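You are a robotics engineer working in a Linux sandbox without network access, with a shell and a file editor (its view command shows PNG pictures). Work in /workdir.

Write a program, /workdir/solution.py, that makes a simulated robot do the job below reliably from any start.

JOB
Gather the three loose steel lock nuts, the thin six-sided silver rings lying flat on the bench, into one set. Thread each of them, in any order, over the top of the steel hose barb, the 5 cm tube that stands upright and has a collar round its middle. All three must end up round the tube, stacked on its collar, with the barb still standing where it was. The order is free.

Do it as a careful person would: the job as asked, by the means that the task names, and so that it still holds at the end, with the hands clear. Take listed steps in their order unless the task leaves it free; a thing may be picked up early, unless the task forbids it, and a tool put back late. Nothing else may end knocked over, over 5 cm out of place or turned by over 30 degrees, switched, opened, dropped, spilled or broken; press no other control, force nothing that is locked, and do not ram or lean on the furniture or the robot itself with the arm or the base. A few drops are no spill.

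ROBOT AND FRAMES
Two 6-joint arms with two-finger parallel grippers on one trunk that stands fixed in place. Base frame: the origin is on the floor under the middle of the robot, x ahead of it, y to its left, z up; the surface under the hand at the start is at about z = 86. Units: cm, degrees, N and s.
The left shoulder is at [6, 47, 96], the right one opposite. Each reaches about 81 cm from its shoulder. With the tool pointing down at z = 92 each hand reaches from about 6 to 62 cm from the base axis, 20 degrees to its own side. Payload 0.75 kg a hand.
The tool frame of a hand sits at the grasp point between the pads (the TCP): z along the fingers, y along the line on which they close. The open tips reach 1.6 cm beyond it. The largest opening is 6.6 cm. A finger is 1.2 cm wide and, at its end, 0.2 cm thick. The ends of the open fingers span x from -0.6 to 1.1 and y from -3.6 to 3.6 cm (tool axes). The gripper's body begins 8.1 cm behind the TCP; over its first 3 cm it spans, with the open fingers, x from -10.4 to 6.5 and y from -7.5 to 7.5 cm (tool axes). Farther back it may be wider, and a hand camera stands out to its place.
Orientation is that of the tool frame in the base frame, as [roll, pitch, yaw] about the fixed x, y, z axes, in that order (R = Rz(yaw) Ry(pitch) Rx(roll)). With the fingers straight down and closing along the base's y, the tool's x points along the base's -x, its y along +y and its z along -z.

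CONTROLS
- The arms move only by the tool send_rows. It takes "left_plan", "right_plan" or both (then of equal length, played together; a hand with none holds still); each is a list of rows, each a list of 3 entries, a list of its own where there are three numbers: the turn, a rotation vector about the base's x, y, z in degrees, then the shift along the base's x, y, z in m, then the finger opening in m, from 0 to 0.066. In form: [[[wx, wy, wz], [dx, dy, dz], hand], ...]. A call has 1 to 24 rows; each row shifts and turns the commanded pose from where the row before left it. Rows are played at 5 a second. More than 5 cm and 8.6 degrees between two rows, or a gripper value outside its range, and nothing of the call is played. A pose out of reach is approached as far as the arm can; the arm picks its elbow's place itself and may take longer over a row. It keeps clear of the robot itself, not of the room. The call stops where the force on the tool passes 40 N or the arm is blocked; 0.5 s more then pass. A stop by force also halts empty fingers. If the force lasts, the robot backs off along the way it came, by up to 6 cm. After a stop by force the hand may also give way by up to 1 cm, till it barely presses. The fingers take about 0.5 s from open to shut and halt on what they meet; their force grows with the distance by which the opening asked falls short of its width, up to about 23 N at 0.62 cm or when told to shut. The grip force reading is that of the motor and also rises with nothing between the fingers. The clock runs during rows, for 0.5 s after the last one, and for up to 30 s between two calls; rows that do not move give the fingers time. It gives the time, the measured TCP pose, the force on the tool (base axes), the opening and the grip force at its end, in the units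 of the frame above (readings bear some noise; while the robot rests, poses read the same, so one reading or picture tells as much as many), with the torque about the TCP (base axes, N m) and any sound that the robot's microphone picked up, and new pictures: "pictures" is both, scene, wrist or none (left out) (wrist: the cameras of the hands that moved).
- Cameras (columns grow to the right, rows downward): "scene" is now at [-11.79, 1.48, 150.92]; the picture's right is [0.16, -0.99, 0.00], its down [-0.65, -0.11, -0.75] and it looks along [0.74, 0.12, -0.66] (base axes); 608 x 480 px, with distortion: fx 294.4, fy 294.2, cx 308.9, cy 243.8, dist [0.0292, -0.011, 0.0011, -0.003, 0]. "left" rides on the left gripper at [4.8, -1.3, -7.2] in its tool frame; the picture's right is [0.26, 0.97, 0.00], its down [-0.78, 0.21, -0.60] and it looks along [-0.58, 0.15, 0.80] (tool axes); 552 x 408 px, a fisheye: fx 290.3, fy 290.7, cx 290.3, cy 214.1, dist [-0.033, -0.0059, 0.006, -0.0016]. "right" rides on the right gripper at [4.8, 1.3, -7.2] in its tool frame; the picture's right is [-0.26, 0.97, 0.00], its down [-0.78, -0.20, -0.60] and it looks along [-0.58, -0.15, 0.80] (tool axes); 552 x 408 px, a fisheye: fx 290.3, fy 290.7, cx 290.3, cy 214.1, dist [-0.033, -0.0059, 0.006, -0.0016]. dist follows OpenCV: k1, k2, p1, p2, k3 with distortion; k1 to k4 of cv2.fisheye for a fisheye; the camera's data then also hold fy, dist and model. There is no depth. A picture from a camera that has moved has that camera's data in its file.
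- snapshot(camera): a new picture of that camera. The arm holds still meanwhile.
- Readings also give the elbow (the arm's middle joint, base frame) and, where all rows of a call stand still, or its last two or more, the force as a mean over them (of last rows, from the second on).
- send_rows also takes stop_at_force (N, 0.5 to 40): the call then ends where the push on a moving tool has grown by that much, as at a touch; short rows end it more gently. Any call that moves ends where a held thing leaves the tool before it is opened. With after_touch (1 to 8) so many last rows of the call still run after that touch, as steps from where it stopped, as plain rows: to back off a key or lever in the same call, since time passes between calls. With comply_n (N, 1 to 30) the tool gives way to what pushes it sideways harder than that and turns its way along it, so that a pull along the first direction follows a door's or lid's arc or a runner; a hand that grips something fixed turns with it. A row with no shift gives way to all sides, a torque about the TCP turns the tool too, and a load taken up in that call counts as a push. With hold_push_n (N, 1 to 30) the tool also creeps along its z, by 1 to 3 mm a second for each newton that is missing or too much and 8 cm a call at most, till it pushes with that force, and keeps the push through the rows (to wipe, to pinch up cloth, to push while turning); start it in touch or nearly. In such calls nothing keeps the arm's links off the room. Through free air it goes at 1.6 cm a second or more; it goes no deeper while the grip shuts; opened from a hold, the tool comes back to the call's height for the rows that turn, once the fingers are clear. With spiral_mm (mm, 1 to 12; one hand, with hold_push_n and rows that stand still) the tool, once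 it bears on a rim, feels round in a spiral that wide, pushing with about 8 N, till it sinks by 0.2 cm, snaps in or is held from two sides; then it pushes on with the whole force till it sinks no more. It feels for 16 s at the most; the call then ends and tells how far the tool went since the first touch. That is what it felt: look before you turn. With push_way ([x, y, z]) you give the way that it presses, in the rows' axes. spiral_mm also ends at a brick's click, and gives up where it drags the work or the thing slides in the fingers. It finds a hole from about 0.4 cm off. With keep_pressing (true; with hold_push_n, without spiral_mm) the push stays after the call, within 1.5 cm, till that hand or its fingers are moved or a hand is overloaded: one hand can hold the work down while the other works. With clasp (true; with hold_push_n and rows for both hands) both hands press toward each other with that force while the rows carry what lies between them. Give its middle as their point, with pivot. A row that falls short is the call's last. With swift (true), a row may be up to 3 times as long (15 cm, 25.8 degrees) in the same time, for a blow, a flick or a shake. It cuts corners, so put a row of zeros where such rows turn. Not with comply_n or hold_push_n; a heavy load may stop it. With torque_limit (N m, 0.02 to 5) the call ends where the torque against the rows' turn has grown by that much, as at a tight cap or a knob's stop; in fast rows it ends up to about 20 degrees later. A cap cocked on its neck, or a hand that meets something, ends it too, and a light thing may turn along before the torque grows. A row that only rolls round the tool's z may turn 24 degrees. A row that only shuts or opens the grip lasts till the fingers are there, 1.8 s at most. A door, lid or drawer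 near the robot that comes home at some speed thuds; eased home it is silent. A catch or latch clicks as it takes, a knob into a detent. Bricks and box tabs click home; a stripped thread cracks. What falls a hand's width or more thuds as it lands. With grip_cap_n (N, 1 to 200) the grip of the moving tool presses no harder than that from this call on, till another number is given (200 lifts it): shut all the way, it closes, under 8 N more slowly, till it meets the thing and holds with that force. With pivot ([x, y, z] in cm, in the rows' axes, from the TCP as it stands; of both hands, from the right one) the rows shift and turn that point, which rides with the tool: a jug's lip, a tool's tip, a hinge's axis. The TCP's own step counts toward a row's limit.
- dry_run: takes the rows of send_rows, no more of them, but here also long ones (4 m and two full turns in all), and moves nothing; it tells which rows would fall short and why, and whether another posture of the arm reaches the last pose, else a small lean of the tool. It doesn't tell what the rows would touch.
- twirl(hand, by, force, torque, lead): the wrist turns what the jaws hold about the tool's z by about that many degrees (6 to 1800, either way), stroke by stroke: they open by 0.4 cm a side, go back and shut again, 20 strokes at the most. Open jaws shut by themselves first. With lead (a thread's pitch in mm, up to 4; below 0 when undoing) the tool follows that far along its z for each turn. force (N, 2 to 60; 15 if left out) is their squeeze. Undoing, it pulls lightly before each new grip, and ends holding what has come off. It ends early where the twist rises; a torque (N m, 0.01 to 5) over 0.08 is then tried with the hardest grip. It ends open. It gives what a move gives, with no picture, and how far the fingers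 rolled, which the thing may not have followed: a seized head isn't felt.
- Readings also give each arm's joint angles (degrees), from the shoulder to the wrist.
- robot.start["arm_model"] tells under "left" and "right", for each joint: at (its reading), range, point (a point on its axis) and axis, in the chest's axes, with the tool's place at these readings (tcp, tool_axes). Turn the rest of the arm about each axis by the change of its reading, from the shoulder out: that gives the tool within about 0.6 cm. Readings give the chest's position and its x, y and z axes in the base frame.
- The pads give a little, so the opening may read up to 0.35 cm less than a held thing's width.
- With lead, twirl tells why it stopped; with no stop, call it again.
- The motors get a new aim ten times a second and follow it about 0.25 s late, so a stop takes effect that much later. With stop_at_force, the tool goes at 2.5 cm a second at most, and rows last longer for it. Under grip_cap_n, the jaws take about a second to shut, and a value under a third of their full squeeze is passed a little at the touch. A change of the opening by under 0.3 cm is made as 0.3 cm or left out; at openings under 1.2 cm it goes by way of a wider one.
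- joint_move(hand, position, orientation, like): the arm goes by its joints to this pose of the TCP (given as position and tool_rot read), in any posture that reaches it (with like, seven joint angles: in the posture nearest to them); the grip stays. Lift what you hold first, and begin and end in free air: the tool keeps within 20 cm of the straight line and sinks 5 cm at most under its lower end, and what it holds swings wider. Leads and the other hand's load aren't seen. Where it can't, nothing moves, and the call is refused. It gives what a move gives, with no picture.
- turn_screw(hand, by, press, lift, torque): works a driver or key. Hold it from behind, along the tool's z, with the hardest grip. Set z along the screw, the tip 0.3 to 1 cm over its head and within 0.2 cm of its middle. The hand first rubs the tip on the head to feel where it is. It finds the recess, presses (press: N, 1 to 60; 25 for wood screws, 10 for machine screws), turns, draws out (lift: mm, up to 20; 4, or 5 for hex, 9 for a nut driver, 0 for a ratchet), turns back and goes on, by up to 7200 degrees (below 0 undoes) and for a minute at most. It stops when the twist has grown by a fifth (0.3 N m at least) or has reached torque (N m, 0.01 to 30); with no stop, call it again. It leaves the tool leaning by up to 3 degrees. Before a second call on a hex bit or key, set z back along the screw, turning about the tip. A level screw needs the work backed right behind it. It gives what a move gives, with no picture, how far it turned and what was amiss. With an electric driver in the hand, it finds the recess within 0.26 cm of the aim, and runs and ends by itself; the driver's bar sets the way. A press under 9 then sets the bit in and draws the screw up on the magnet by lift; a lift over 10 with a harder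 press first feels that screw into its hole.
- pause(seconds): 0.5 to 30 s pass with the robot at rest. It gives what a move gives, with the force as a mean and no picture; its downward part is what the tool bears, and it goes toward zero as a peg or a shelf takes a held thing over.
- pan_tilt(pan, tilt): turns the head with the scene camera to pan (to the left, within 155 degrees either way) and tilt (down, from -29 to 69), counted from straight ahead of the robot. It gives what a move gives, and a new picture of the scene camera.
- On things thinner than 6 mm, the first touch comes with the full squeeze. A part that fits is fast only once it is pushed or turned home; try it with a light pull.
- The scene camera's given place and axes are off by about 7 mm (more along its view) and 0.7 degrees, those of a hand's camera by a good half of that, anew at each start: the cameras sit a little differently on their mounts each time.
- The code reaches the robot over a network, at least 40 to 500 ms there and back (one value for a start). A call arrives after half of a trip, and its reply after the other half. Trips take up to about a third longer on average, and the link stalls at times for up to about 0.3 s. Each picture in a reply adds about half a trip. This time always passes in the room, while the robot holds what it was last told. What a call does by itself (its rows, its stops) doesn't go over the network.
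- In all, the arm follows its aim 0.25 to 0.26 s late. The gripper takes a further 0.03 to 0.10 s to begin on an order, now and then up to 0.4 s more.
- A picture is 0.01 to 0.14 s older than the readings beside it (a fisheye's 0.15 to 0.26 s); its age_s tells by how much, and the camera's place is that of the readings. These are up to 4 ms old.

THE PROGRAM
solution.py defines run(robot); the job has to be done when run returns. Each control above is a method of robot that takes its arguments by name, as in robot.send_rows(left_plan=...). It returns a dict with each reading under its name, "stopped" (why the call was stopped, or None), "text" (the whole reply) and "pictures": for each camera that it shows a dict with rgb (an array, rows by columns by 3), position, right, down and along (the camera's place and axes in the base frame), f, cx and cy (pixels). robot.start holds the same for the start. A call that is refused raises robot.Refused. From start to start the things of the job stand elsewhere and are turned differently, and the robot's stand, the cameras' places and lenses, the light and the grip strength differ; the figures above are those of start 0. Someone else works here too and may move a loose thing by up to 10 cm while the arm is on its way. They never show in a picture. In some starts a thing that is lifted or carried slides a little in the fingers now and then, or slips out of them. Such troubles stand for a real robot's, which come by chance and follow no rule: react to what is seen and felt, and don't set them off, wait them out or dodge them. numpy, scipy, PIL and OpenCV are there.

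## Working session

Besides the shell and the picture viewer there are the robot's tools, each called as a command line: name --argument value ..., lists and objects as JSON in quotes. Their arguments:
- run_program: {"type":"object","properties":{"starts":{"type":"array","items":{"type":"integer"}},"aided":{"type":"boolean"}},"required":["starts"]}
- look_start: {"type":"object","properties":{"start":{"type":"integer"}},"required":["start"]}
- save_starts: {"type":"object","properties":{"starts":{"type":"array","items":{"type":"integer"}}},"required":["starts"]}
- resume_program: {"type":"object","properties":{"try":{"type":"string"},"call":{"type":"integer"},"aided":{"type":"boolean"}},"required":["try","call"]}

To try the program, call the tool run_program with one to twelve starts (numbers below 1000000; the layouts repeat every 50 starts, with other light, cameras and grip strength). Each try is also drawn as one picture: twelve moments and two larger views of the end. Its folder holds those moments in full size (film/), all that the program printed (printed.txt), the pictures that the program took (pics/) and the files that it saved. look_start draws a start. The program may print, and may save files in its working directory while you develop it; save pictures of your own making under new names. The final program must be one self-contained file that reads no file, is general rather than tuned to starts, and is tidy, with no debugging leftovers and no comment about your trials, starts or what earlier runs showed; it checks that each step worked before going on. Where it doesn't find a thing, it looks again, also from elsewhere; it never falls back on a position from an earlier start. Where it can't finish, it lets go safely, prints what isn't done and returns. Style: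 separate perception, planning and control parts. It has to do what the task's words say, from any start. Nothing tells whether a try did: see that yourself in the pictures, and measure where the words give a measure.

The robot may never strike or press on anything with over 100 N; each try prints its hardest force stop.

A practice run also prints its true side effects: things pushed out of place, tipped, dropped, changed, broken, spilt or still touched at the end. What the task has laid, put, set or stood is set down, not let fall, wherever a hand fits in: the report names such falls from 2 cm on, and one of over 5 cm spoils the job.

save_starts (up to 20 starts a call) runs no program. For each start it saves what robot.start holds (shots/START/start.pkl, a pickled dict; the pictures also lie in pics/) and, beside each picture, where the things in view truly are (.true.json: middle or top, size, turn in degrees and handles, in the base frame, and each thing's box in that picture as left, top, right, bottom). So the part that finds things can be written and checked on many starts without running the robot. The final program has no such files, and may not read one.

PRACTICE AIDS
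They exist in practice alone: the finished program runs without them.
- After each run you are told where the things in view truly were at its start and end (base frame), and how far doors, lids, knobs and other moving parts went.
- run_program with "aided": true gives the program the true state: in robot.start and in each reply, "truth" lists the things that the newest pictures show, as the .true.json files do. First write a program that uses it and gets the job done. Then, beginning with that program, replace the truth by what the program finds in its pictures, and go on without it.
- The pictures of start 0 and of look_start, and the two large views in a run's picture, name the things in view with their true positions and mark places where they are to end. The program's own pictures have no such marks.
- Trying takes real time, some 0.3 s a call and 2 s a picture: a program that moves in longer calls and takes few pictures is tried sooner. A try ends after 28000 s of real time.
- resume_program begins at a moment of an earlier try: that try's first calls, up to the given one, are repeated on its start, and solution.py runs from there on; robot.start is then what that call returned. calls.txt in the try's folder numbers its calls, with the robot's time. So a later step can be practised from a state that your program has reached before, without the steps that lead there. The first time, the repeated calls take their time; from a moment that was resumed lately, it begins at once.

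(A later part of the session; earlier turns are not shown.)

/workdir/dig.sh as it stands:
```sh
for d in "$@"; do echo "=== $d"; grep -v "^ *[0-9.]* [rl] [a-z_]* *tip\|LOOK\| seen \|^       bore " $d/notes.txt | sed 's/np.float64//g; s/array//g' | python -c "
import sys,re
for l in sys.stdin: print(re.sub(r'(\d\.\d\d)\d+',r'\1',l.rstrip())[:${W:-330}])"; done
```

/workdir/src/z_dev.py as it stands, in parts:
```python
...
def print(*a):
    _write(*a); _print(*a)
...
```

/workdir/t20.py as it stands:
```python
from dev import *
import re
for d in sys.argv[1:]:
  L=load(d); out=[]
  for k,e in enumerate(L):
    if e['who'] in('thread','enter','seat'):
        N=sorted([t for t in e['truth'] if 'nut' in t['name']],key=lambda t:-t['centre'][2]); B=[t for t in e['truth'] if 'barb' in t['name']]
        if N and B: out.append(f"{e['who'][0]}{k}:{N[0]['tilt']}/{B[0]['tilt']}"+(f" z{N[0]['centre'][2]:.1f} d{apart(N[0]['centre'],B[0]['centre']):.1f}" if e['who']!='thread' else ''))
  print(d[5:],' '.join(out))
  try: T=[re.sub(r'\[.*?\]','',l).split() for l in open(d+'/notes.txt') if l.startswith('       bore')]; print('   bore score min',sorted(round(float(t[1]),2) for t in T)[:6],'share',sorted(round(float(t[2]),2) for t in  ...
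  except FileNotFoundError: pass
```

```bash
cd /workdir; W=200 sh dig.sh runs/014_start75; grep -B6 -A4 "held thing" runs/014_start75/notes.txt | sed 's/off.*w / /' | cut -c1-170; echo; grep -B5 -A8 "held thing" runs/014_start52/notes.txt | sed 's/off.*w / /' | cut -c1-170
```

```text
=== runs/014_start75
       mount 0.75
       mount 0.75
       guess [43.36 16.76 91.1 ]
       map [43.29 16.74 91.1 ] [([27.0, 8.9], 0.19, 0.04), ([36.2, -0.9], 0.12, 0.13), ([49.8, 13.1], 0.25, 0.06)]
       grip left [26.84  9.   86.  ] 65.59 27.0 0.0 9.87 15.57
Trying again: no nut lies where one was expected.
       grip left [27.46  3.9  86.  ] 7.38 27.0 0.0 13.77 17.99
       hold 0.08 -0.03 -0.03 -0.02 1.0
       likeness 0.95 [(([43.33, 16.79, 91.1 ]), 1.43)]
       enter [-0.04 -0.01 -0.77] [(([0.14, 0.06, 0.77]), 1.51)]
       guess [43.26 16.8  91.1 ]
       guess [43.24 16.8  91.1 ]
       grip left [49.68 13.05 86.  ] 245.36 27.0 0.0 5.85 2.43
Trying again: the left arm was stopped: stopped in row 10 (left hand): the held thing left the tool; the commanded pose is now the measured one.
       guess [43.28 16.75 91.1 ]
       grip left [42.42 18.61 86.  ] 294.46 27.0 0.0 21.72 0.89
       hold 0.04 -0.03 -0.04 0.00 0.95
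       likeness 0.97 [(([43.38, 16.75, 91.1 ]), 1.00)]
       enter [ 0.07 -0.01 -0.75] [(([ 0.1 , -0.03,  0.75]), 1.05)]
       guess [43.21 16.8  91.1 ]
       grip left [36.07 -0.82 86.  ] 262.35 27.0 0.0 10.37 2.91
Trying again: the left arm was stopped: stopped in row 9 (left hand): the held thing left the tool; the commanded pose is now the measured one.
Trying again: no nut lies where one was expected.
       guess [43.4 16.8 91.1]
       grip left [42.18 10.19 86.  ] 9.50 27.0 0.0 13.00 2.77
       hold -0.00 -0.04 -0.03 -0.03 1.0
       likeness 0.93 [(([43.35, 16.84, 91.1 ]), 1.41)]
       enter [-0.04  0.07 -0.74] [(([ 0.13, -0.15,  0.74]), 1.45)]
       guess [43.21 16.84 91.1 ]
All three nuts are on the barb.
 211.0 l LOOK 34 approach  3.31 [('nut', 50.1, 13.7, 86.2, 0)]
       seen [([49.63, 13.12], 0.28, 0.188, 4)]
 213.2 l settle     tip [49.65 13.14 86.73] miss [ 0.01 -0.   -0.14] q [-0.   -0.09 -0.1  -0.    0.19  0.07] w 3.31 [-20.2, 10.9, -0.7]
 215.3 l pick       tip [49.68 13.09 86.11] miss [ 0.04 -0.05  0.24] q [-0.04  0.19  0.13  0.05 -0.08 -0.15] w 3.31 [7.1, -2.0, 7.1]
 222.1 l pick       tip [49.52 13.23 86.93] miss [-0.12  0.08 -0.93] q [-0.08 -0.88 -0.09  0.27  0.15  0.04] w 1.72 [0.3, -1.7, -8.1]
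 224.8 l rise       tip [49.61 13.35 93.42] miss [ 0.09  0.12 -0.88] q [ 0.16 -0.96  0.05  0.01  0.03  0.33] w 1.72 [-0.5, -1.3, -8.4]
Trying again: the left arm was stopped: stopped in row 10 (left hand): the held thing left the tool; the commanded pose is now the measured one.
 234.0 l travel     tip [41.7  19.9  95.75] miss [ 0.22 -0.38  1.45] q [-0.23  1.16  0.93 -0.03 -0.33 -0.21] w 6.59 [13.6, -7.4, 0.7]
 234.8 l LOOK 35 inspect  6.59 [('nut', 42.8, 19.2, 86.2, 0), ('arb', 43.6, 17.4, 88.6, 0), ('nut', 43.5, 17.3, 88.6, 0)]
       seen [([42.42, 18.61], 0.36, 0.07, -6)]
       guess [43.28 16.75 91.1 ]
--
 320.9 l LOOK 49 approach  3.28 [('nut', 36.7, -0.3, 86.2, 0)]
       seen [([36.09, -0.79], 0.36, 0.156, 22)]
 323.0 l settle     tip [36.15 -0.74 86.9 ] miss [0.06 0.03 0.04] q [ 0.16  0.07 -0.13 -0.38  0.11  0.67] w 3.28 [-6.2, 7.3, 3.1]
 325.3 l pick       tip [36.05 -0.69 86.16] miss [-0.04  0.08  0.3 ] q [ 0.14  0.39 -0.17 -0.35 -0.28  0.25] w 3.24 [-5.0, 8.5, 9.1]
 332.5 l pick       tip [36.06 -0.8  87.83] miss [-0.04 -0.03 -0.03] q [ 0.13 -0.06 -0.1  -0.67  0.04  0.52] w 1.72 [0.3, 0.1, -8.5]
 335.0 l rise       tip [35.81 -0.98 94.22] miss [-0.25 -0.17 -0.08] q [-0.29 -0.14  0.09 -0.05 -0.07  0.13] w 1.72 [0.2, -0.2, -7.7]
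Trying again: the left arm was stopped: stopped in row 9 (left hand): the held thing left the tool; the commanded pose is now the measured one.
 352.5 l travel     tip [40.56 17.81 94.77] miss [ 0.16 -0.17  0.47] q [-0.49 -0.89  1.97  0.76 -2.34 -0.31] w 6.59 [-2.0, 4.1, 3.4]
 353.4 l LOOK 50 inspect  6.59 [('nut', 43.5, 17.3, 89.0, 0), ('arb', 43.6, 17.4, 88.6, 0), ('nut', 43.5, 17.3, 88.6, 0)]
       seen []
Trying again: no nut lies where one was expected.

 180.8 l pick       tip [49.13  6.87 86.7 ] miss [-0.12  0.05 -1.16] q [ 0.12 -1.02 -0.39 -0.78  0.59  0.55] w 1.71 [0.4, -1.5, -9.0]
 183.4 l rise       tip [49.01  6.82 93.21] miss [-0.12 -0.05 -1.09] q [-0.1  -1.01 -0.1  -0.03  0.08 -0.04] w 1.71 [0.4, 0.8, -9.6]
 186.2 l travel     tip [27.73 14.49 94.83] miss [-0.01 -0.15  0.53] q [-0.02  0.6   0.18 -0.36 -0.05  0.24] w 1.71 [11.2, -10.6, 0.0]
 187.0 l LOOK 33 thread  1.71 [('nut', 28.0, 13.8, 94.8, 0)]
       bore [29.08 10.79 91.1 ] 1.35090970993042 [-0.1  -0.03 -0.02] 1.0
Trying again: the left arm was stopped: stopped in row 5 (left hand): the held thing left the tool; the commanded pose is now the measured one.
 193.1 l rise       tip [28.25 13.36 95.05] miss [ 0.13 -0.13  0.75] q [ 0.06  1.   -0.08 -0.28  0.57  0.3 ] w 3.31 [0.6, -0.7, -9.8]
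 196.0 l travel     tip [28.27 13.44 94.71] miss [ 0.13 -0.02  0.41] q [ 0.22  0.45  0.15 -0.24 -0.03  0.28] w 6.61 [5.0, -3.8, 4.4]
 196.7 l LOOK 34 inspect  6.61 []
       seen []
Trying again: no nut lies where one was expected.
 200.9 l travel     tip [ 26.99  35.93 102.86] miss [ 0.   -0.09  0.79] q [-0.48  0.95  0.72  0.34 -0.2  -0.84] w 6.61 [9.5, -4.9, 4.2]
 204.2 r travel     tip [ 32.38 -25.49  94.32] miss [-0.24 -0.09  0.02] q [ 0.    0.54 -0.49 -0.29  0.02 -0.15] w 6.61 [-8.6, -8.0, -1.1]
 204.9 r LOOK 35 inspect  6.61 [('nut', 32.1, -25.8, 86.2, 0)]
```

```bash
cd /workdir; python t20.py runs/014*; grep "LOOK" runs/014_start75/notes.txt | sed 's/off.*w / /' | cut -c1-190 | tail -52
```

```text
014_start52 t21:0/0 t22:0/0 t23:0/0 e24:1/0 z90.3 d0.1 s25:1/0 z88.9 d0.0 t33:0/0 t38:1/0 t39:1/0 t40:0/0 e41:0/0 z90.3 d0.1 s42:0/0 z89.3 d0.1
   bore score min [0.94, 1.05, 1.06, 1.1, 1.1, 1.11] share [1.0, 1.0, 1.0, 1.0, 1.0, 1.0]
014_start64 t21:1/0 t22:1/0 t23:1/0 e24:1/0 z90.3 d0.1 s25:1/0 z88.9 d0.1 t31:0/0 t32:1/0 t33:1/0 e34:1/0 z90.3 d0.1 s35:1/0 z89.4 d0.0 t41:0/0 t42:0/0 t43:0/0 e44:0/1 z90.6 d0.1 s45:0/2 z90.0 d0.1
   bore score min [1.19, 1.22, 1.22, 1.26, 1.3, 1.32] share [1.0, 1.0, 1.0, 1.0, 1.0, 1.0]
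014_start75 t23:1/0 t24:1/0 t25:1/0 e26:1/0 z90.4 d0.1 s27:1/0 z89.0 d0.1 t40:1/0 t41:1/0 t42:0/0 e43:1/0 z90.5 d0.0 s44:1/0 z89.5 d0.1 t57:1/0 t58:1/0 t59:0/0 e60:0/0 z90.3 d0.1 s61:1/1 z89.8 d0.1
   bore score min [1.42, 1.42, 1.55, 1.62, 1.65, 1.71] share [1.0, 1.0, 1.0, 1.0, 1.0, 1.0]
014_start76 t21:1/0 t22:0/0 t23:1/0 e24:0/0 z90.4 d0.1 s25:0/0 z89.1 d0.1 t41:1/0 t42:1/0 t43:1/0 e44:0/0 z90.3 d0.1 s45:0/0 z89.5 d0.1 t54:1/0 t55:1/0 t56:0/0 e57:1/1 z90.1 d0.1 s58:0/1 z89.7 d0.2
   bore score min [1.38, 1.44, 1.45, 1.48, 1.5, 1.52] share [1.0, 1.0, 1.0, 1.0, 1.0, 1.0]
  59.7 l LOOK 12 look_from  6.59 []
  62.9 l LOOK 13 look_from  6.59 []
  66.0 l LOOK 14 look_from  6.59 []
  69.6 l LOOK 15 look_from  6.59 []
  76.9 l LOOK 16 look_from  6.59 []
  79.8 l LOOK 17 look_from  6.59 []
 106.1 l LOOK 18 inspect  6.59 [('nut', 27.3, 9.4, 86.2, 0)]
 112.8 l LOOK 19 approach  3.31 []
 121.3 l LOOK 20 inspect  6.59 [('nut', 28.0, 4.3, 86.2, 0)]
 127.9 l LOOK 21 approach  3.31 [('nut', 28.0, 4.3, 86.2, 0)]
 131.2 l LOOK 22 approach  3.31 [('nut', 28.0, 4.3, 86.2, 0)]
 148.6 l LOOK 23 thread  1.72 [('nut', 40.1, 18.2, 94.8, 1)]
 151.4 l LOOK 24 thread  1.72 [('arb', 43.6, 17.4, 88.6, 0), ('nut', 41.0, 18.0, 92.5, 1)]
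 154.3 l LOOK 25 thread  1.72 [('arb', 43.6, 17.4, 88.6, 0), ('nut', 43.6, 17.4, 91.9, 1)]
 160.6 l LOOK 26 enter  1.72 [('arb', 43.6, 17.4, 88.6, 0), ('nut', 43.5, 17.3, 90.4, 1)]
 164.6 l LOOK 27 seat  1.72 [('arb', 43.6, 17.4, 88.6, 0), ('nut', 43.5, 17.3, 89.0, 1)]
 174.7 l LOOK 28 look_from  6.59 []
 177.6 l LOOK 29 look_from  6.59 []
 191.4 l LOOK 30 inspect  6.59 [('nut', 50.1, 13.7, 86.2, 0)]
 195.7 l LOOK 31 look_from  6.59 []
 198.4 l LOOK 32 look_from  6.59 []
 207.7 l LOOK 33 approach  3.31 [('nut', 50.1, 13.7, 86.2, 0)]
 211.0 l LOOK 34 approach  3.31 [('nut', 50.1, 13.7, 86.2, 0)]
 234.8 l LOOK 35 inspect  6.59 [('nut', 42.8, 19.2, 86.2, 0), ('arb', 43.6, 17.4, 88.6, 0), ('nut', 43.5, 17.3, 88.6, 0)]
 238.0 l LOOK 36 look_from  6.59 []
 240.9 l LOOK 37 look_from  6.59 [('nut', 42.8, 19.2, 86.2, 0)]
 248.2 l LOOK 38 approach  3.31 [('nut', 42.8, 19.2, 86.2, 0), ('arb', 43.6, 17.4, 88.6, 0), ('nut', 43.5, 17.3, 88.6, 0)]
 251.5 l LOOK 39 approach  3.31 [('nut', 42.8, 19.2, 86.2, 0), ('arb', 43.6, 17.4, 88.6, 0), ('nut', 43.5, 17.3, 88.6, 0)]
 273.2 l LOOK 40 thread  1.72 [('nut', 42.0, 20.8, 94.7, 1)]
 276.1 l LOOK 41 thread  1.72 [('nut', 42.2, 19.9, 92.1, 1), ('arb', 43.6, 17.4, 88.6, 0), ('nut', 43.5, 17.3, 88.6, 0)]
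 280.4 l LOOK 42 thread  1.72 [('nut', 43.5, 17.4, 91.9, 0), ('arb', 43.6, 17.4, 88.6, 0), ('nut', 43.5, 17.3, 88.6, 0)]
 287.9 l LOOK 43 enter  1.72 [('nut', 43.6, 17.4, 90.5, 1), ('arb', 43.6, 17.4, 88.6, 0), ('nut', 43.5, 17.3, 88.6, 0)]
 291.6 l LOOK 44 seat  1.72 [('nut', 43.5, 17.3, 89.5, 1), ('arb', 43.6, 17.4, 88.6, 0), ('nut', 43.5, 17.3, 88.6, 0)]
 301.6 l LOOK 45 look_from  6.55 []
 304.3 l LOOK 46 look_from  6.55 []
 310.9 l LOOK 47 inspect  6.55 [('nut', 36.7, -0.3, 86.2, 0)]
 317.5 l LOOK 48 approach  3.28 [('nut', 36.7, -0.3, 86.2, 0)]
 320.9 l LOOK 49 approach  3.28 [('nut', 36.7, -0.3, 86.2, 0)]
 353.4 l LOOK 50 inspect  6.59 [('nut', 43.5, 17.3, 89.0, 0), ('arb', 43.6, 17.4, 88.6, 0), ('nut', 43.5, 17.3, 88.6, 0)]
 357.5 l LOOK 51 look_from  6.59 [('nut', 43.5, 17.3, 89.0, 0), ('arb', 43.6, 17.4, 88.6, 0), ('nut', 43.5, 17.3, 88.6, 0)]
 362.5 l LOOK 52 inspect  6.59 [('nut', 42.7, 10.7, 86.2, 0)]
 366.8 l LOOK 53 look_from  6.59 []
 369.6 l LOOK 54 look_from  6.59 []
 377.8 l LOOK 55 approach  3.31 [('nut', 42.7, 10.7, 86.2, 0)]
 381.3 l LOOK 56 approach  3.31 [('nut', 42.7, 10.7, 86.2, 0)]
 401.5 l LOOK 57 thread  1.72 [('nut', 39.8, 18.2, 94.4, 1)]
 404.5 l LOOK 58 thread  1.72 [('nut', 43.5, 17.3, 89.0, 0), ('arb', 43.6, 17.4, 88.6, 0), ('nut', 40.9, 17.9, 92.6, 1), ('nut', 43.5, 17.3, 88.6, 0)]
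 408.7 l LOOK 59 thread  1.72 [('nut', 43.5, 17.3, 89.0, 0), ('arb', 43.6, 17.4, 88.6, 0), ('nut', 43.5, 17.3, 91.8, 0), ('nut', 43.5, 17.3, 88.6, 0)]
 415.2 l LOOK 60 enter  1.72 [('nut', 43.5, 17.3, 89.0, 0), ('arb', 43.6, 17.4, 88.6, 0), ('nut', 43.5, 17.4, 90.3, 0), ('nut', 43.5, 17.3, 88.6, 0)]
 418.4 l LOOK 61 seat  1.72 [('nut', 43.5, 17.3, 89.0, 1), ('arb', 43.6, 17.4, 88.6, 1), ('nut', 43.5, 17.3, 89.8, 1), ('nut', 43.5, 17.3, 88.6, 1)]
 428.5 l LOOK 62 look_from  6.59 []
 431.4 l LOOK 63 look_from  6.59 []
```

```bash
cd /workdir; awk '($2>221 && $2<236) || ($2>331 && $2<354)' runs/014_start75/calls.txt; cp solution.py solution_dev.py; cat > solution.py <<'E'
def run(robot):
    print(robot.start["text"][:900])
    robot.pause(seconds=2)
E
```

```text
108 222.1 s send_rows
109 224.8 s send_rows
110 228.1 s send_rows
111 230.9 s send_rows
112 232.3 s send_rows
113 234.0 s send_rows
114 234.8 s send_rows
172 332.5 s send_rows
173 335.0 s send_rows
174 337.9 s send_rows
175 340.8 s send_rows
176 342.3 s send_rows
177 348.0 s send_rows
178 352.5 s send_rows
179 353.4 s send_rows
```

```bash
cd /workdir && ls && cat solution.py && cat build.sh && wc -l src/*.py && ls runs | tail -20
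```

```text
__pycache__
an1.py
an2.py
an3.py
an4.py
an5.py
ba2.py
build.sh
cam.py
crop.py
dev.py
dig.sh
dims.py
exp1.py
exp2.py
exp3.py
fing.py
kin.py
lay.py
lay2.py
lay3.py
lay4.py
mkset.py
mont.py
pics
runs
sheet.py
shots
solution.py
solution_dev.py
src
src_v1
start0
t1.py
t10.py
t11.py
t12.py
t13.py
t14.py
t15.py
t16.py
t17.py
t18.py
t19.py
t2.py
t20.py
t3.py
t4.py
t5.py
t6.py
t7.py
t8.py
t9.py
v
def run(robot):
    print(robot.start["text"][:900])
    robot.pause(seconds=2)
cd /workdir
if [ "$1" = final ]; then cat src/[a-y]_*.py | grep -v '# DEV$' > solution.py; else cat src/[a-y]_*.py src/z_dev.py > solution.py; fi
python -m py_compile solution.py
  173 src/a_base.py
  226 src/b_view.py
  170 src/c_find.py
  189 src/d_plan.py
  163 src/e_arm.py
  114 src/f_scout.py
  183 src/g_job.py
   31 src/z_dev.py
 1249 total
006_start8
007_start6
008_start6
009_start6
010_start6
011_start6
012_start50
012_start57
012_start72
012_start77
013_start52
013_start60
013_start66
013_start70
013_start76
013_start79
014_start52
014_start64
014_start75
014_start76
```

```bash
cd /workdir && cat src/a_base.py src/b_view.py
```

```text
"""Thread three lock nuts over an upright hose barb.

The hand leans so that its camera looks straight down through the nut that it holds. Each arm is
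calibrated on the way from the grain of the bench, and every approach is steered by pictures.
Lengths are in cm, angles in radians, and poses in the base frame unless said otherwise.
"""
import itertools
from dataclasses import dataclass, replace
from functools import cached_property

import cv2
import numpy as np
from scipy.ndimage import map_coordinates
from scipy.spatial.transform import Rotation

DEG = np.pi / 180
UP = np.array([0.0, 0.0, 1.0])
SIDES = {"right": -1, "left": 1}

BENCH = 86.0
NUT_COUNT = 3
NUT_HEIGHT, NUT_BORE, NUT_FLAT, NUT_CORNER = 0.4, 0.75, 0.9, 1.04
BARB_TOP, BARB_BORE, BARB_LIP = BENCH + 5.1, 0.36, 0.53
COLLAR_TOP, COLLAR_RIM = BENCH + 2.45, 0.9

# A finger's end in the tool frame, and how its edges run back per cm of its length.
TIP_FRONT, TIP_BACK, TIP_END, TIP_THICKNESS = 0.844, -0.142, 1.635, 0.186
FRONT_SLOPE, BACK_SLOPE, INNER_SLOPE, OUTER_SLOPE = 0.208, -0.344, 0.091, 0.409
WIDE_OPEN = 6.6


class Trouble(Exception):
    """A step did not work out; the job may go on with another try."""


class Stuck(Exception):
    """There is no way to go on."""


# ------------------------------------------------------------------------------------ geometry

def turn(vector):
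    """Rotation matrix of a rotation vector."""
    return cv2.Rodrigues(np.array(vector, float))[0]


def turn_vector(matrix):
    return Rotation.from_matrix(matrix).as_rotvec()


def squared_up(columns):
    """The rotation matrix nearest to three rounded axes."""
    return Rotation.from_matrix(np.array(columns, float).T).as_matrix()


def wrap(angle, period=2 * np.pi):
    return (angle + period / 2) % period - period / 2


def spot(xy, height):
    return np.array([xy[0], xy[1], height], float)


def apart(a, b):
    """Horizontal distance between two places."""
    return float(np.hypot(a[0] - b[0], a[1] - b[1]))


def compass(angles):
    """Horizontal unit vectors."""
    angles = np.asarray(angles, float)
    return np.stack([np.cos(angles), np.sin(angles), np.zeros_like(angles)], -1)


def slopes(function, x, step=1e-5):
    """A vector function's value and its Jacobian."""
    value = function(x)
    return value, np.array([function(x + d) - value for d in step * np.eye(len(x))]).T / step


@dataclass
class Pose:
    R: np.ndarray
    t: np.ndarray

    def __matmul__(self, other):
        return Pose(self.R @ other.R, self.place(other.t))

    def place(self, points):
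        return np.asarray(points, float) @ self.R.T + self.t

    def local(self, points):
        return (np.asarray(points, float) - self.t) @ self.R

    def inverse(self):
        return Pose(self.R.T, -self.t @ self.R)

    def shifted(self, shift):
        return Pose(self.R, self.t + shift)


def tool_reading(reply, side):
    angles = reply[side + "_tool_rot"]
    return Pose(Rotation.from_euler("xyz", angles, degrees=True).as_matrix(),
                np.array(reply[side + "_position"], float))


class Chain:
    """Kinematics of one arm, from the model that the robot gives."""

    JOINTS = [0, 1, 3, 4, 5, 6]

    def __init__(self, start, side):
        model = start["arm_model"][side]
        chest = np.array(start["chest position"], float)
        axes = np.array(model["axis"], float)[self.JOINTS]
        self.axes = axes / np.linalg.norm(axes, axis=1, keepdims=True)
        self.points = np.array(model["point"], float)[self.JOINTS] + chest
        self.zero = np.radians(model["at"])[self.JOINTS]
        self.limits = np.radians(model["range"])[self.JOINTS].T
        self.tool = Pose(squared_up(model["tool_axes"]), model["tcp"] + chest)
        self.shoulder, elbow, wrist = self.points[[1, 2, 4]]
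        self.span = np.linalg.norm(elbow - self.shoulder) + np.linalg.norm(wrist - elbow)
        self.wrist = self.tool.local(wrist)
        self.sense = np.sign(self.axes[0] @ UP)

    def _walk(self, joints):
        link, axes, points = Pose(np.eye(3), np.zeros(3)), [], []
        for axis, point, angle in zip(self.axes, self.points, joints - self.zero):
            axes.append(link.R @ axis)
            points.append(link.place(point))
            R = turn(axis * angle)
            link = link @ Pose(R, point - R @ point)
        return link @ self.tool, np.array(axes), np.array(points)

    def pose(self, joints):
        return self._walk(joints)[0]

    def solve(self, goal, seed):
        """The joint angles near the seed that give the pose, or None."""
        joints = np.array(seed, float)
        for _ in range(40):
            pose, axes, points = self._walk(joints)
            error = np.r_[goal.t - pose.t, turn_vector(goal.R @ pose.R.T)]
            if np.abs(error).max() < 1e-6:
                return joints
            jacobian = np.vstack([np.cross(axes, pose.t - points).T, axes.T])
            step = np.linalg.lstsq(jacobian, error, rcond=None)[0]
            joints += step * min(1.0, 0.4 / np.abs(step).max())
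        return None

    def slack(self, goal):
        """How much farther the wrist could be from the shoulder."""
        return self.span - np.linalg.norm(goal.place(self.wrist) - self.shoulder)

    def bearing(self, place):
        return np.arctan2(*(place[:2] - self.shoulder[:2])[::-1])

    def posture(self, goal, margin=6 * DEG):
        """Elbow-up joint angles for a hand that points downward, or None if out of range."""
        if self.slack(goal) < 0.6:
            return None
        bearing = self.bearing(goal.place(self.wrist))
        roll = wrap(bearing + np.pi - np.arctan2(goal.R[1, 0], goal.R[0, 0]))
        joints = self.solve(goal, [self.sense * bearing, 20 * DEG, 80 * DEG, 0.0, 70 * DEG, self.sense * roll])
        if joints is None:
            return None
        joints = wrap(joints)
        low, high = self.limits
        in_range = np.all((joints > low + margin) & (joints < high - margin))
        return joints if in_range and joints[4] > 15 * DEG else None


# ---------------------------------------------------------------------------------- perception

AROUND = np.arange(48) * np.pi / 24


class View:
    """A fisheye picture and the pose of the camera that took it."""

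    def __init__(self, picture, pose, joints=None):
        self.rgb = picture["rgb"].astype(np.float32)
        self.focal = np.array([picture["f"], picture["fy"]])
        self.middle = np.array([picture["cx"], picture["cy"]])
        self.dist = np.r_[picture["dist"][::-1], 1.0]
        self.pose, self.joints = pose, joints

    def project(self, points, pose=None):
        local = (pose or self.pose).local(points)
        radius = np.hypot(local[..., 0], local[..., 1]) + 1e-12
        angle = np.arctan2(radius, local[..., 2])
        scale = angle * np.polyval(self.dist, angle ** 2) / radius
        return local[..., :2] * scale[..., None] * self.focal + self.middle

    def on_level(self, pixels, height, pose=None):
        """Where the rays of these pixels meet a level plane."""
        pose = pose or self.pose
        flat = (pixels - self.middle) / self.focal
        angle = bent = np.linalg.norm(flat, axis=-1, keepdims=True) + 1e-12
        for _ in range(6):
            angle = bent / np.polyval(self.dist, angle ** 2)
        rays = np.concatenate([flat * np.sin(angle) / bent, np.cos(angle)], -1) @ pose.R.T
        return pose.t + rays * (height - pose.t[2]) / rays[..., 2:]

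    def from_above(self, image, centre, cells, step, border=np.nan):
        """The image laid out on a level grid round centre; columns run along x, rows along y."""
        ticks = np.arange(-cells, cells + 1) * step
        x, y = np.meshgrid(ticks, ticks)
        pixels = self.project(np.dstack([x, y, 0 * x]) + centre).astype(np.float32)
        return cv2.remap(image, pixels, None, cv2.INTER_LINEAR, borderValue=border)

    def round_about(self, image, centre, radius):
        """The image's values on a level circle."""
        return sample(image, self.project(centre + radius * compass(AROUND)))

    @cached_property
    def raw_light(self):
        return np.log(self.rgb.mean(2) + 10)

    @cached_property
    def light(self):
        return blurred(self.raw_light, 0.7)

    @cached_property
    def blueness(self):
        return blurred(np.log((self.rgb[..., 2] + 10) / (self.rgb[..., 0] + 10)), 0.7)

    @cached_property
    def grain(self):
        """The fine pattern of the wood; NaN on the fingers and in burnt-out glare."""
        grey = blurred(self.rgb.mean(2), 1.5)
        usable = ((grey > 0.4 * np.percentile(grey, 70)) & (grey < 245)).astype(np.uint8)
        usable = cv2.erode(usable, np.ones((11, 11), np.uint8), borderValue=0)
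        grain = np.clip(blurred(self.raw_light, 0.8) - blurred(self.raw_light, 3.0), -0.04, 0.04)
        return np.where(usable, grain, np.float32("nan"))


def blurred(image, sigma):
    return cv2.GaussianBlur(image, (0, 0), sigma)


def sample(image, pixels):
    return map_coordinates(image, [pixels[..., 1], pixels[..., 0]], order=1, mode="nearest")


def summit(before, at, after):
    """Offset of a parabola's top from the middle one of three samples."""
    return np.clip((before - after) / (2 * np.minimum(before + after - 2 * at, -1e-9)), -1, 1)


def edge_normals(view, points, tangents, pose=None):
    pixels = view.project(points, pose)
    along = view.project(points + 0.01 * tangents, pose) - pixels
    along /= np.linalg.norm(along, axis=1, keepdims=True)
    return pixels, along[:, ::-1] * [-1, 1]


def fit_outline(view, image, outline, spread, reaches):
    """Fit outline(x) -> (points, tangents) to the edges at which the image rises.

    Seen from the camera, the brighter side lies to the right of each tangent. x starts at zero
    and is expected within spread. Gives x and the share of the outline that lies on an edge.
    """
    x, spread = np.zeros(len(spread)), np.asarray(spread, float)
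    for reach in reaches:
        pixels, normals = edge_normals(view, *outline(x))
        offsets = np.arange(-reach - 0.75, reach + 0.76, 0.25)
        profile = sample(image, pixels[:, None] + offsets[:, None] * normals[:, None])
        rise, rows = profile[:, 6:] - profile[:, :-6], np.arange(len(pixels))
        best = np.clip(rise.argmax(1), 1, rise.shape[1] - 2)
        found = offsets[best + 3] + 0.25 * summit(*(rise[rows, best + d] for d in (-1, 0, 1)))
        edges = pixels + found[:, None] * normals
        strength = np.clip(rise[rows, best] / 0.05, 0, 1)

        def misses(y):
            return ((view.project(outline(y)[0]) - edges) * normals).sum(1)

        for _ in range(3):
            miss, jacobian = slopes(misses, x)
            weighted = jacobian.T * strength / (1 + (4 * miss / reach) ** 2) / 0.5 ** 2
            x = x - np.linalg.solve(weighted @ jacobian + np.diag(spread ** -2),
                                    weighted @ miss + x / spread ** 2)
    return x, float(np.mean(strength * (np.abs(misses(x)) < 1.0)))


def finger_outline(width):
    """The edges of both fingers against the bench, in the tool frame."""
    points, tangents = [], []
    for side in (-1, 1):
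        y = side * width / 2
        edges = [((TIP_FRONT, y), (TIP_BACK - TIP_FRONT, 0, 0), np.linspace(0.2, 0.8, 8), side),
                 ((TIP_BACK, y), (BACK_SLOPE, side * INNER_SLOPE, -1), np.linspace(0.3, 3, 14), side),
                 ((TIP_FRONT, y + side * TIP_THICKNESS), (FRONT_SLOPE, side * OUTER_SLOPE, -1),
                  np.linspace(0.3, 2.5, 14), -side)]
        for begin, way, lengths, sense in edges:
            points += [spot(begin, TIP_END) + length * np.array(way) for length in lengths]
            tangents += [sense * np.array(way, float)] * len(lengths)
    return np.array(points), np.array(tangents)


def find_mount(picture, tool, width):
    """The camera's pose in the tool frame, from where it sees the fingers; and the fit's share."""
    given = Pose(squared_up([picture[key] for key in ("right", "down", "along")]),
                 np.array(picture["position"], float))
    view = View(picture, tool.inverse() @ given)
    points, tangents = finger_outline(width)
    normals = edge_normals(view, points, tangents)[1]
    ticks = np.arange(-1.5, 1.51, 0.1)
    shifts = np.stack(np.meshgrid(ticks, ticks, ticks), -1).reshape(-1, 3)
    pixels, soft = view.project(points + shifts[:, None]), blurred(view.raw_light, 1.5)
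    rise = sample(soft, pixels + 2 * normals) - sample(soft, pixels - 2 * normals)
    shift = shifts[rise.sum(1).argmax()]

    def moved(x):
        return Pose(turn(x[3:]), shift + x[:3])

    x, share = fit_outline(view, blurred(view.rgb.mean(2), 0.7) / 200,
                           lambda x: (moved(x).place(points), tangents),
                           [0.3] * 3 + [0.4 * DEG] * 3, (6, 4, 3, 3))
    return moved(x).inverse() @ view.pose, share


def match_grain(first, second, search=14, patch=16, cells=240):
    """Pixels of two views that show the same spots of the bench."""
    step = (max(first.pose.t[2], second.pose.t[2]) - BENCH) / first.focal[0]
    centre = spot((first.pose.t + second.pose.t) / 2, BENCH)
    one, two = (view.from_above(view.grain, centre, cells, step) for view in (first, second))
    edge, pairs = patch + search, []
    for row in range(edge, 2 * cells - edge, 22):
        for column in range(edge, 2 * cells - edge, 22):
            piece = one[row - patch:row + patch + 1, column - patch:column + patch + 1]
            field = two[row - edge:row + edge + 1, column - edge:column + edge + 1]
            if np.isnan(piece).any() or np.isnan(field[search:-search, search:-search]).any():
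                continue
            likeness = cv2.matchTemplate(np.nan_to_num(field), piece, cv2.TM_CCOEFF_NORMED)
            _, best, _, (i, j) = cv2.minMaxLoc(likeness)
            if best > 0.45 and 0 < i < 2 * search and 0 < j < 2 * search:
                fine = summit(*likeness[j, i - 1:i + 2]), summit(*likeness[j - 1:j + 2, i])
                here = np.array([column, row]) - cells
                pairs.append([spot(here, 0), spot(here + fine + (i - search, j - search), 0)])
    pairs = np.reshape(pairs, (-1, 2, 3)) * step + centre
    return first.project(pairs[:, 0]), second.project(pairs[:, 1])


class Eye:
    """A hand's camera. It learns by how much the arm's joints truly lie off their readings."""

    PRIOR = np.array([0.3, 0.6, 0.8, 3.0, 3.0, 3.0]) * DEG
    PLAY = np.array([0.08, 0.06, 0.06, 0.1, 0.1, 0.1]) * DEG
    DRIFT = np.array([0.005, 0.03, 0.03, 0.03, 0.03, 0.03]) * DEG

    def __init__(self, chain):
        self.chain = chain
        self.mount = None
        self.offsets = np.zeros(6)
        self.doubt = np.diag(self.PRIOR ** 2)
        self.last = None

    def camera(self, joints):
        return self.chain.pose(joints) @ self.mount

    def see(self, picture, joints):
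        """Place a picture that was taken at these joint readings, and learn from it."""
        view = View(picture, self.camera(joints + self.offsets), joints)
        if self.last is not None:
            self._learn(self.last, view)
        self.last = view
        return view

    def place_anew(self, view):
        """Give an earlier view the benefit of what has been learnt since."""
        view.pose = self.camera(view.joints + self.offsets)

    def _learn(self, old, new):
        """Make the two views agree on the bench; x holds the offsets and each view's play."""
        old_pixels, new_pixels = match_grain(old, new)
        if len(old_pixels) < 20:
            return

        def misses(x):
            points = old.on_level(old_pixels, BENCH, self.camera(old.joints + x[:6] + x[6:12]))
            return (new.project(points, self.camera(new.joints + x[:6] + x[12:])) - new_pixels).ravel()

        prior = np.diag(np.r_[np.zeros(6), self.PLAY ** -2, self.PLAY ** -2])
        prior[:6, :6] = np.linalg.inv(self.doubt + np.diag(self.DRIFT ** 2))
        x = expected = np.r_[self.offsets, np.zeros(12)]
        for tolerance in (8, 4, 2, 1, 0.6, 0.4, 0.4):
            miss, jacobian = slopes(misses, x)
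            distance = np.hypot(miss[::2], miss[1::2])
            weighted = jacobian.T * np.repeat(1 / (1 + (distance / tolerance) ** 2) ** 2, 2) / 0.6 ** 2
            information = weighted @ jacobian + prior
            x = x - np.linalg.solve(information, weighted @ miss + prior @ (x - expected))
        self.note = (len(distance), int(np.sum(distance < 0.7)), float(np.median(distance)), x[6:] / DEG)  # DEV
        if np.sum(distance < 0.7) >= max(15, 0.4 * len(distance)):
            self.offsets, self.doubt = x[:6], np.linalg.inv(information)[:6, :6]
            self.place_anew(new)
```

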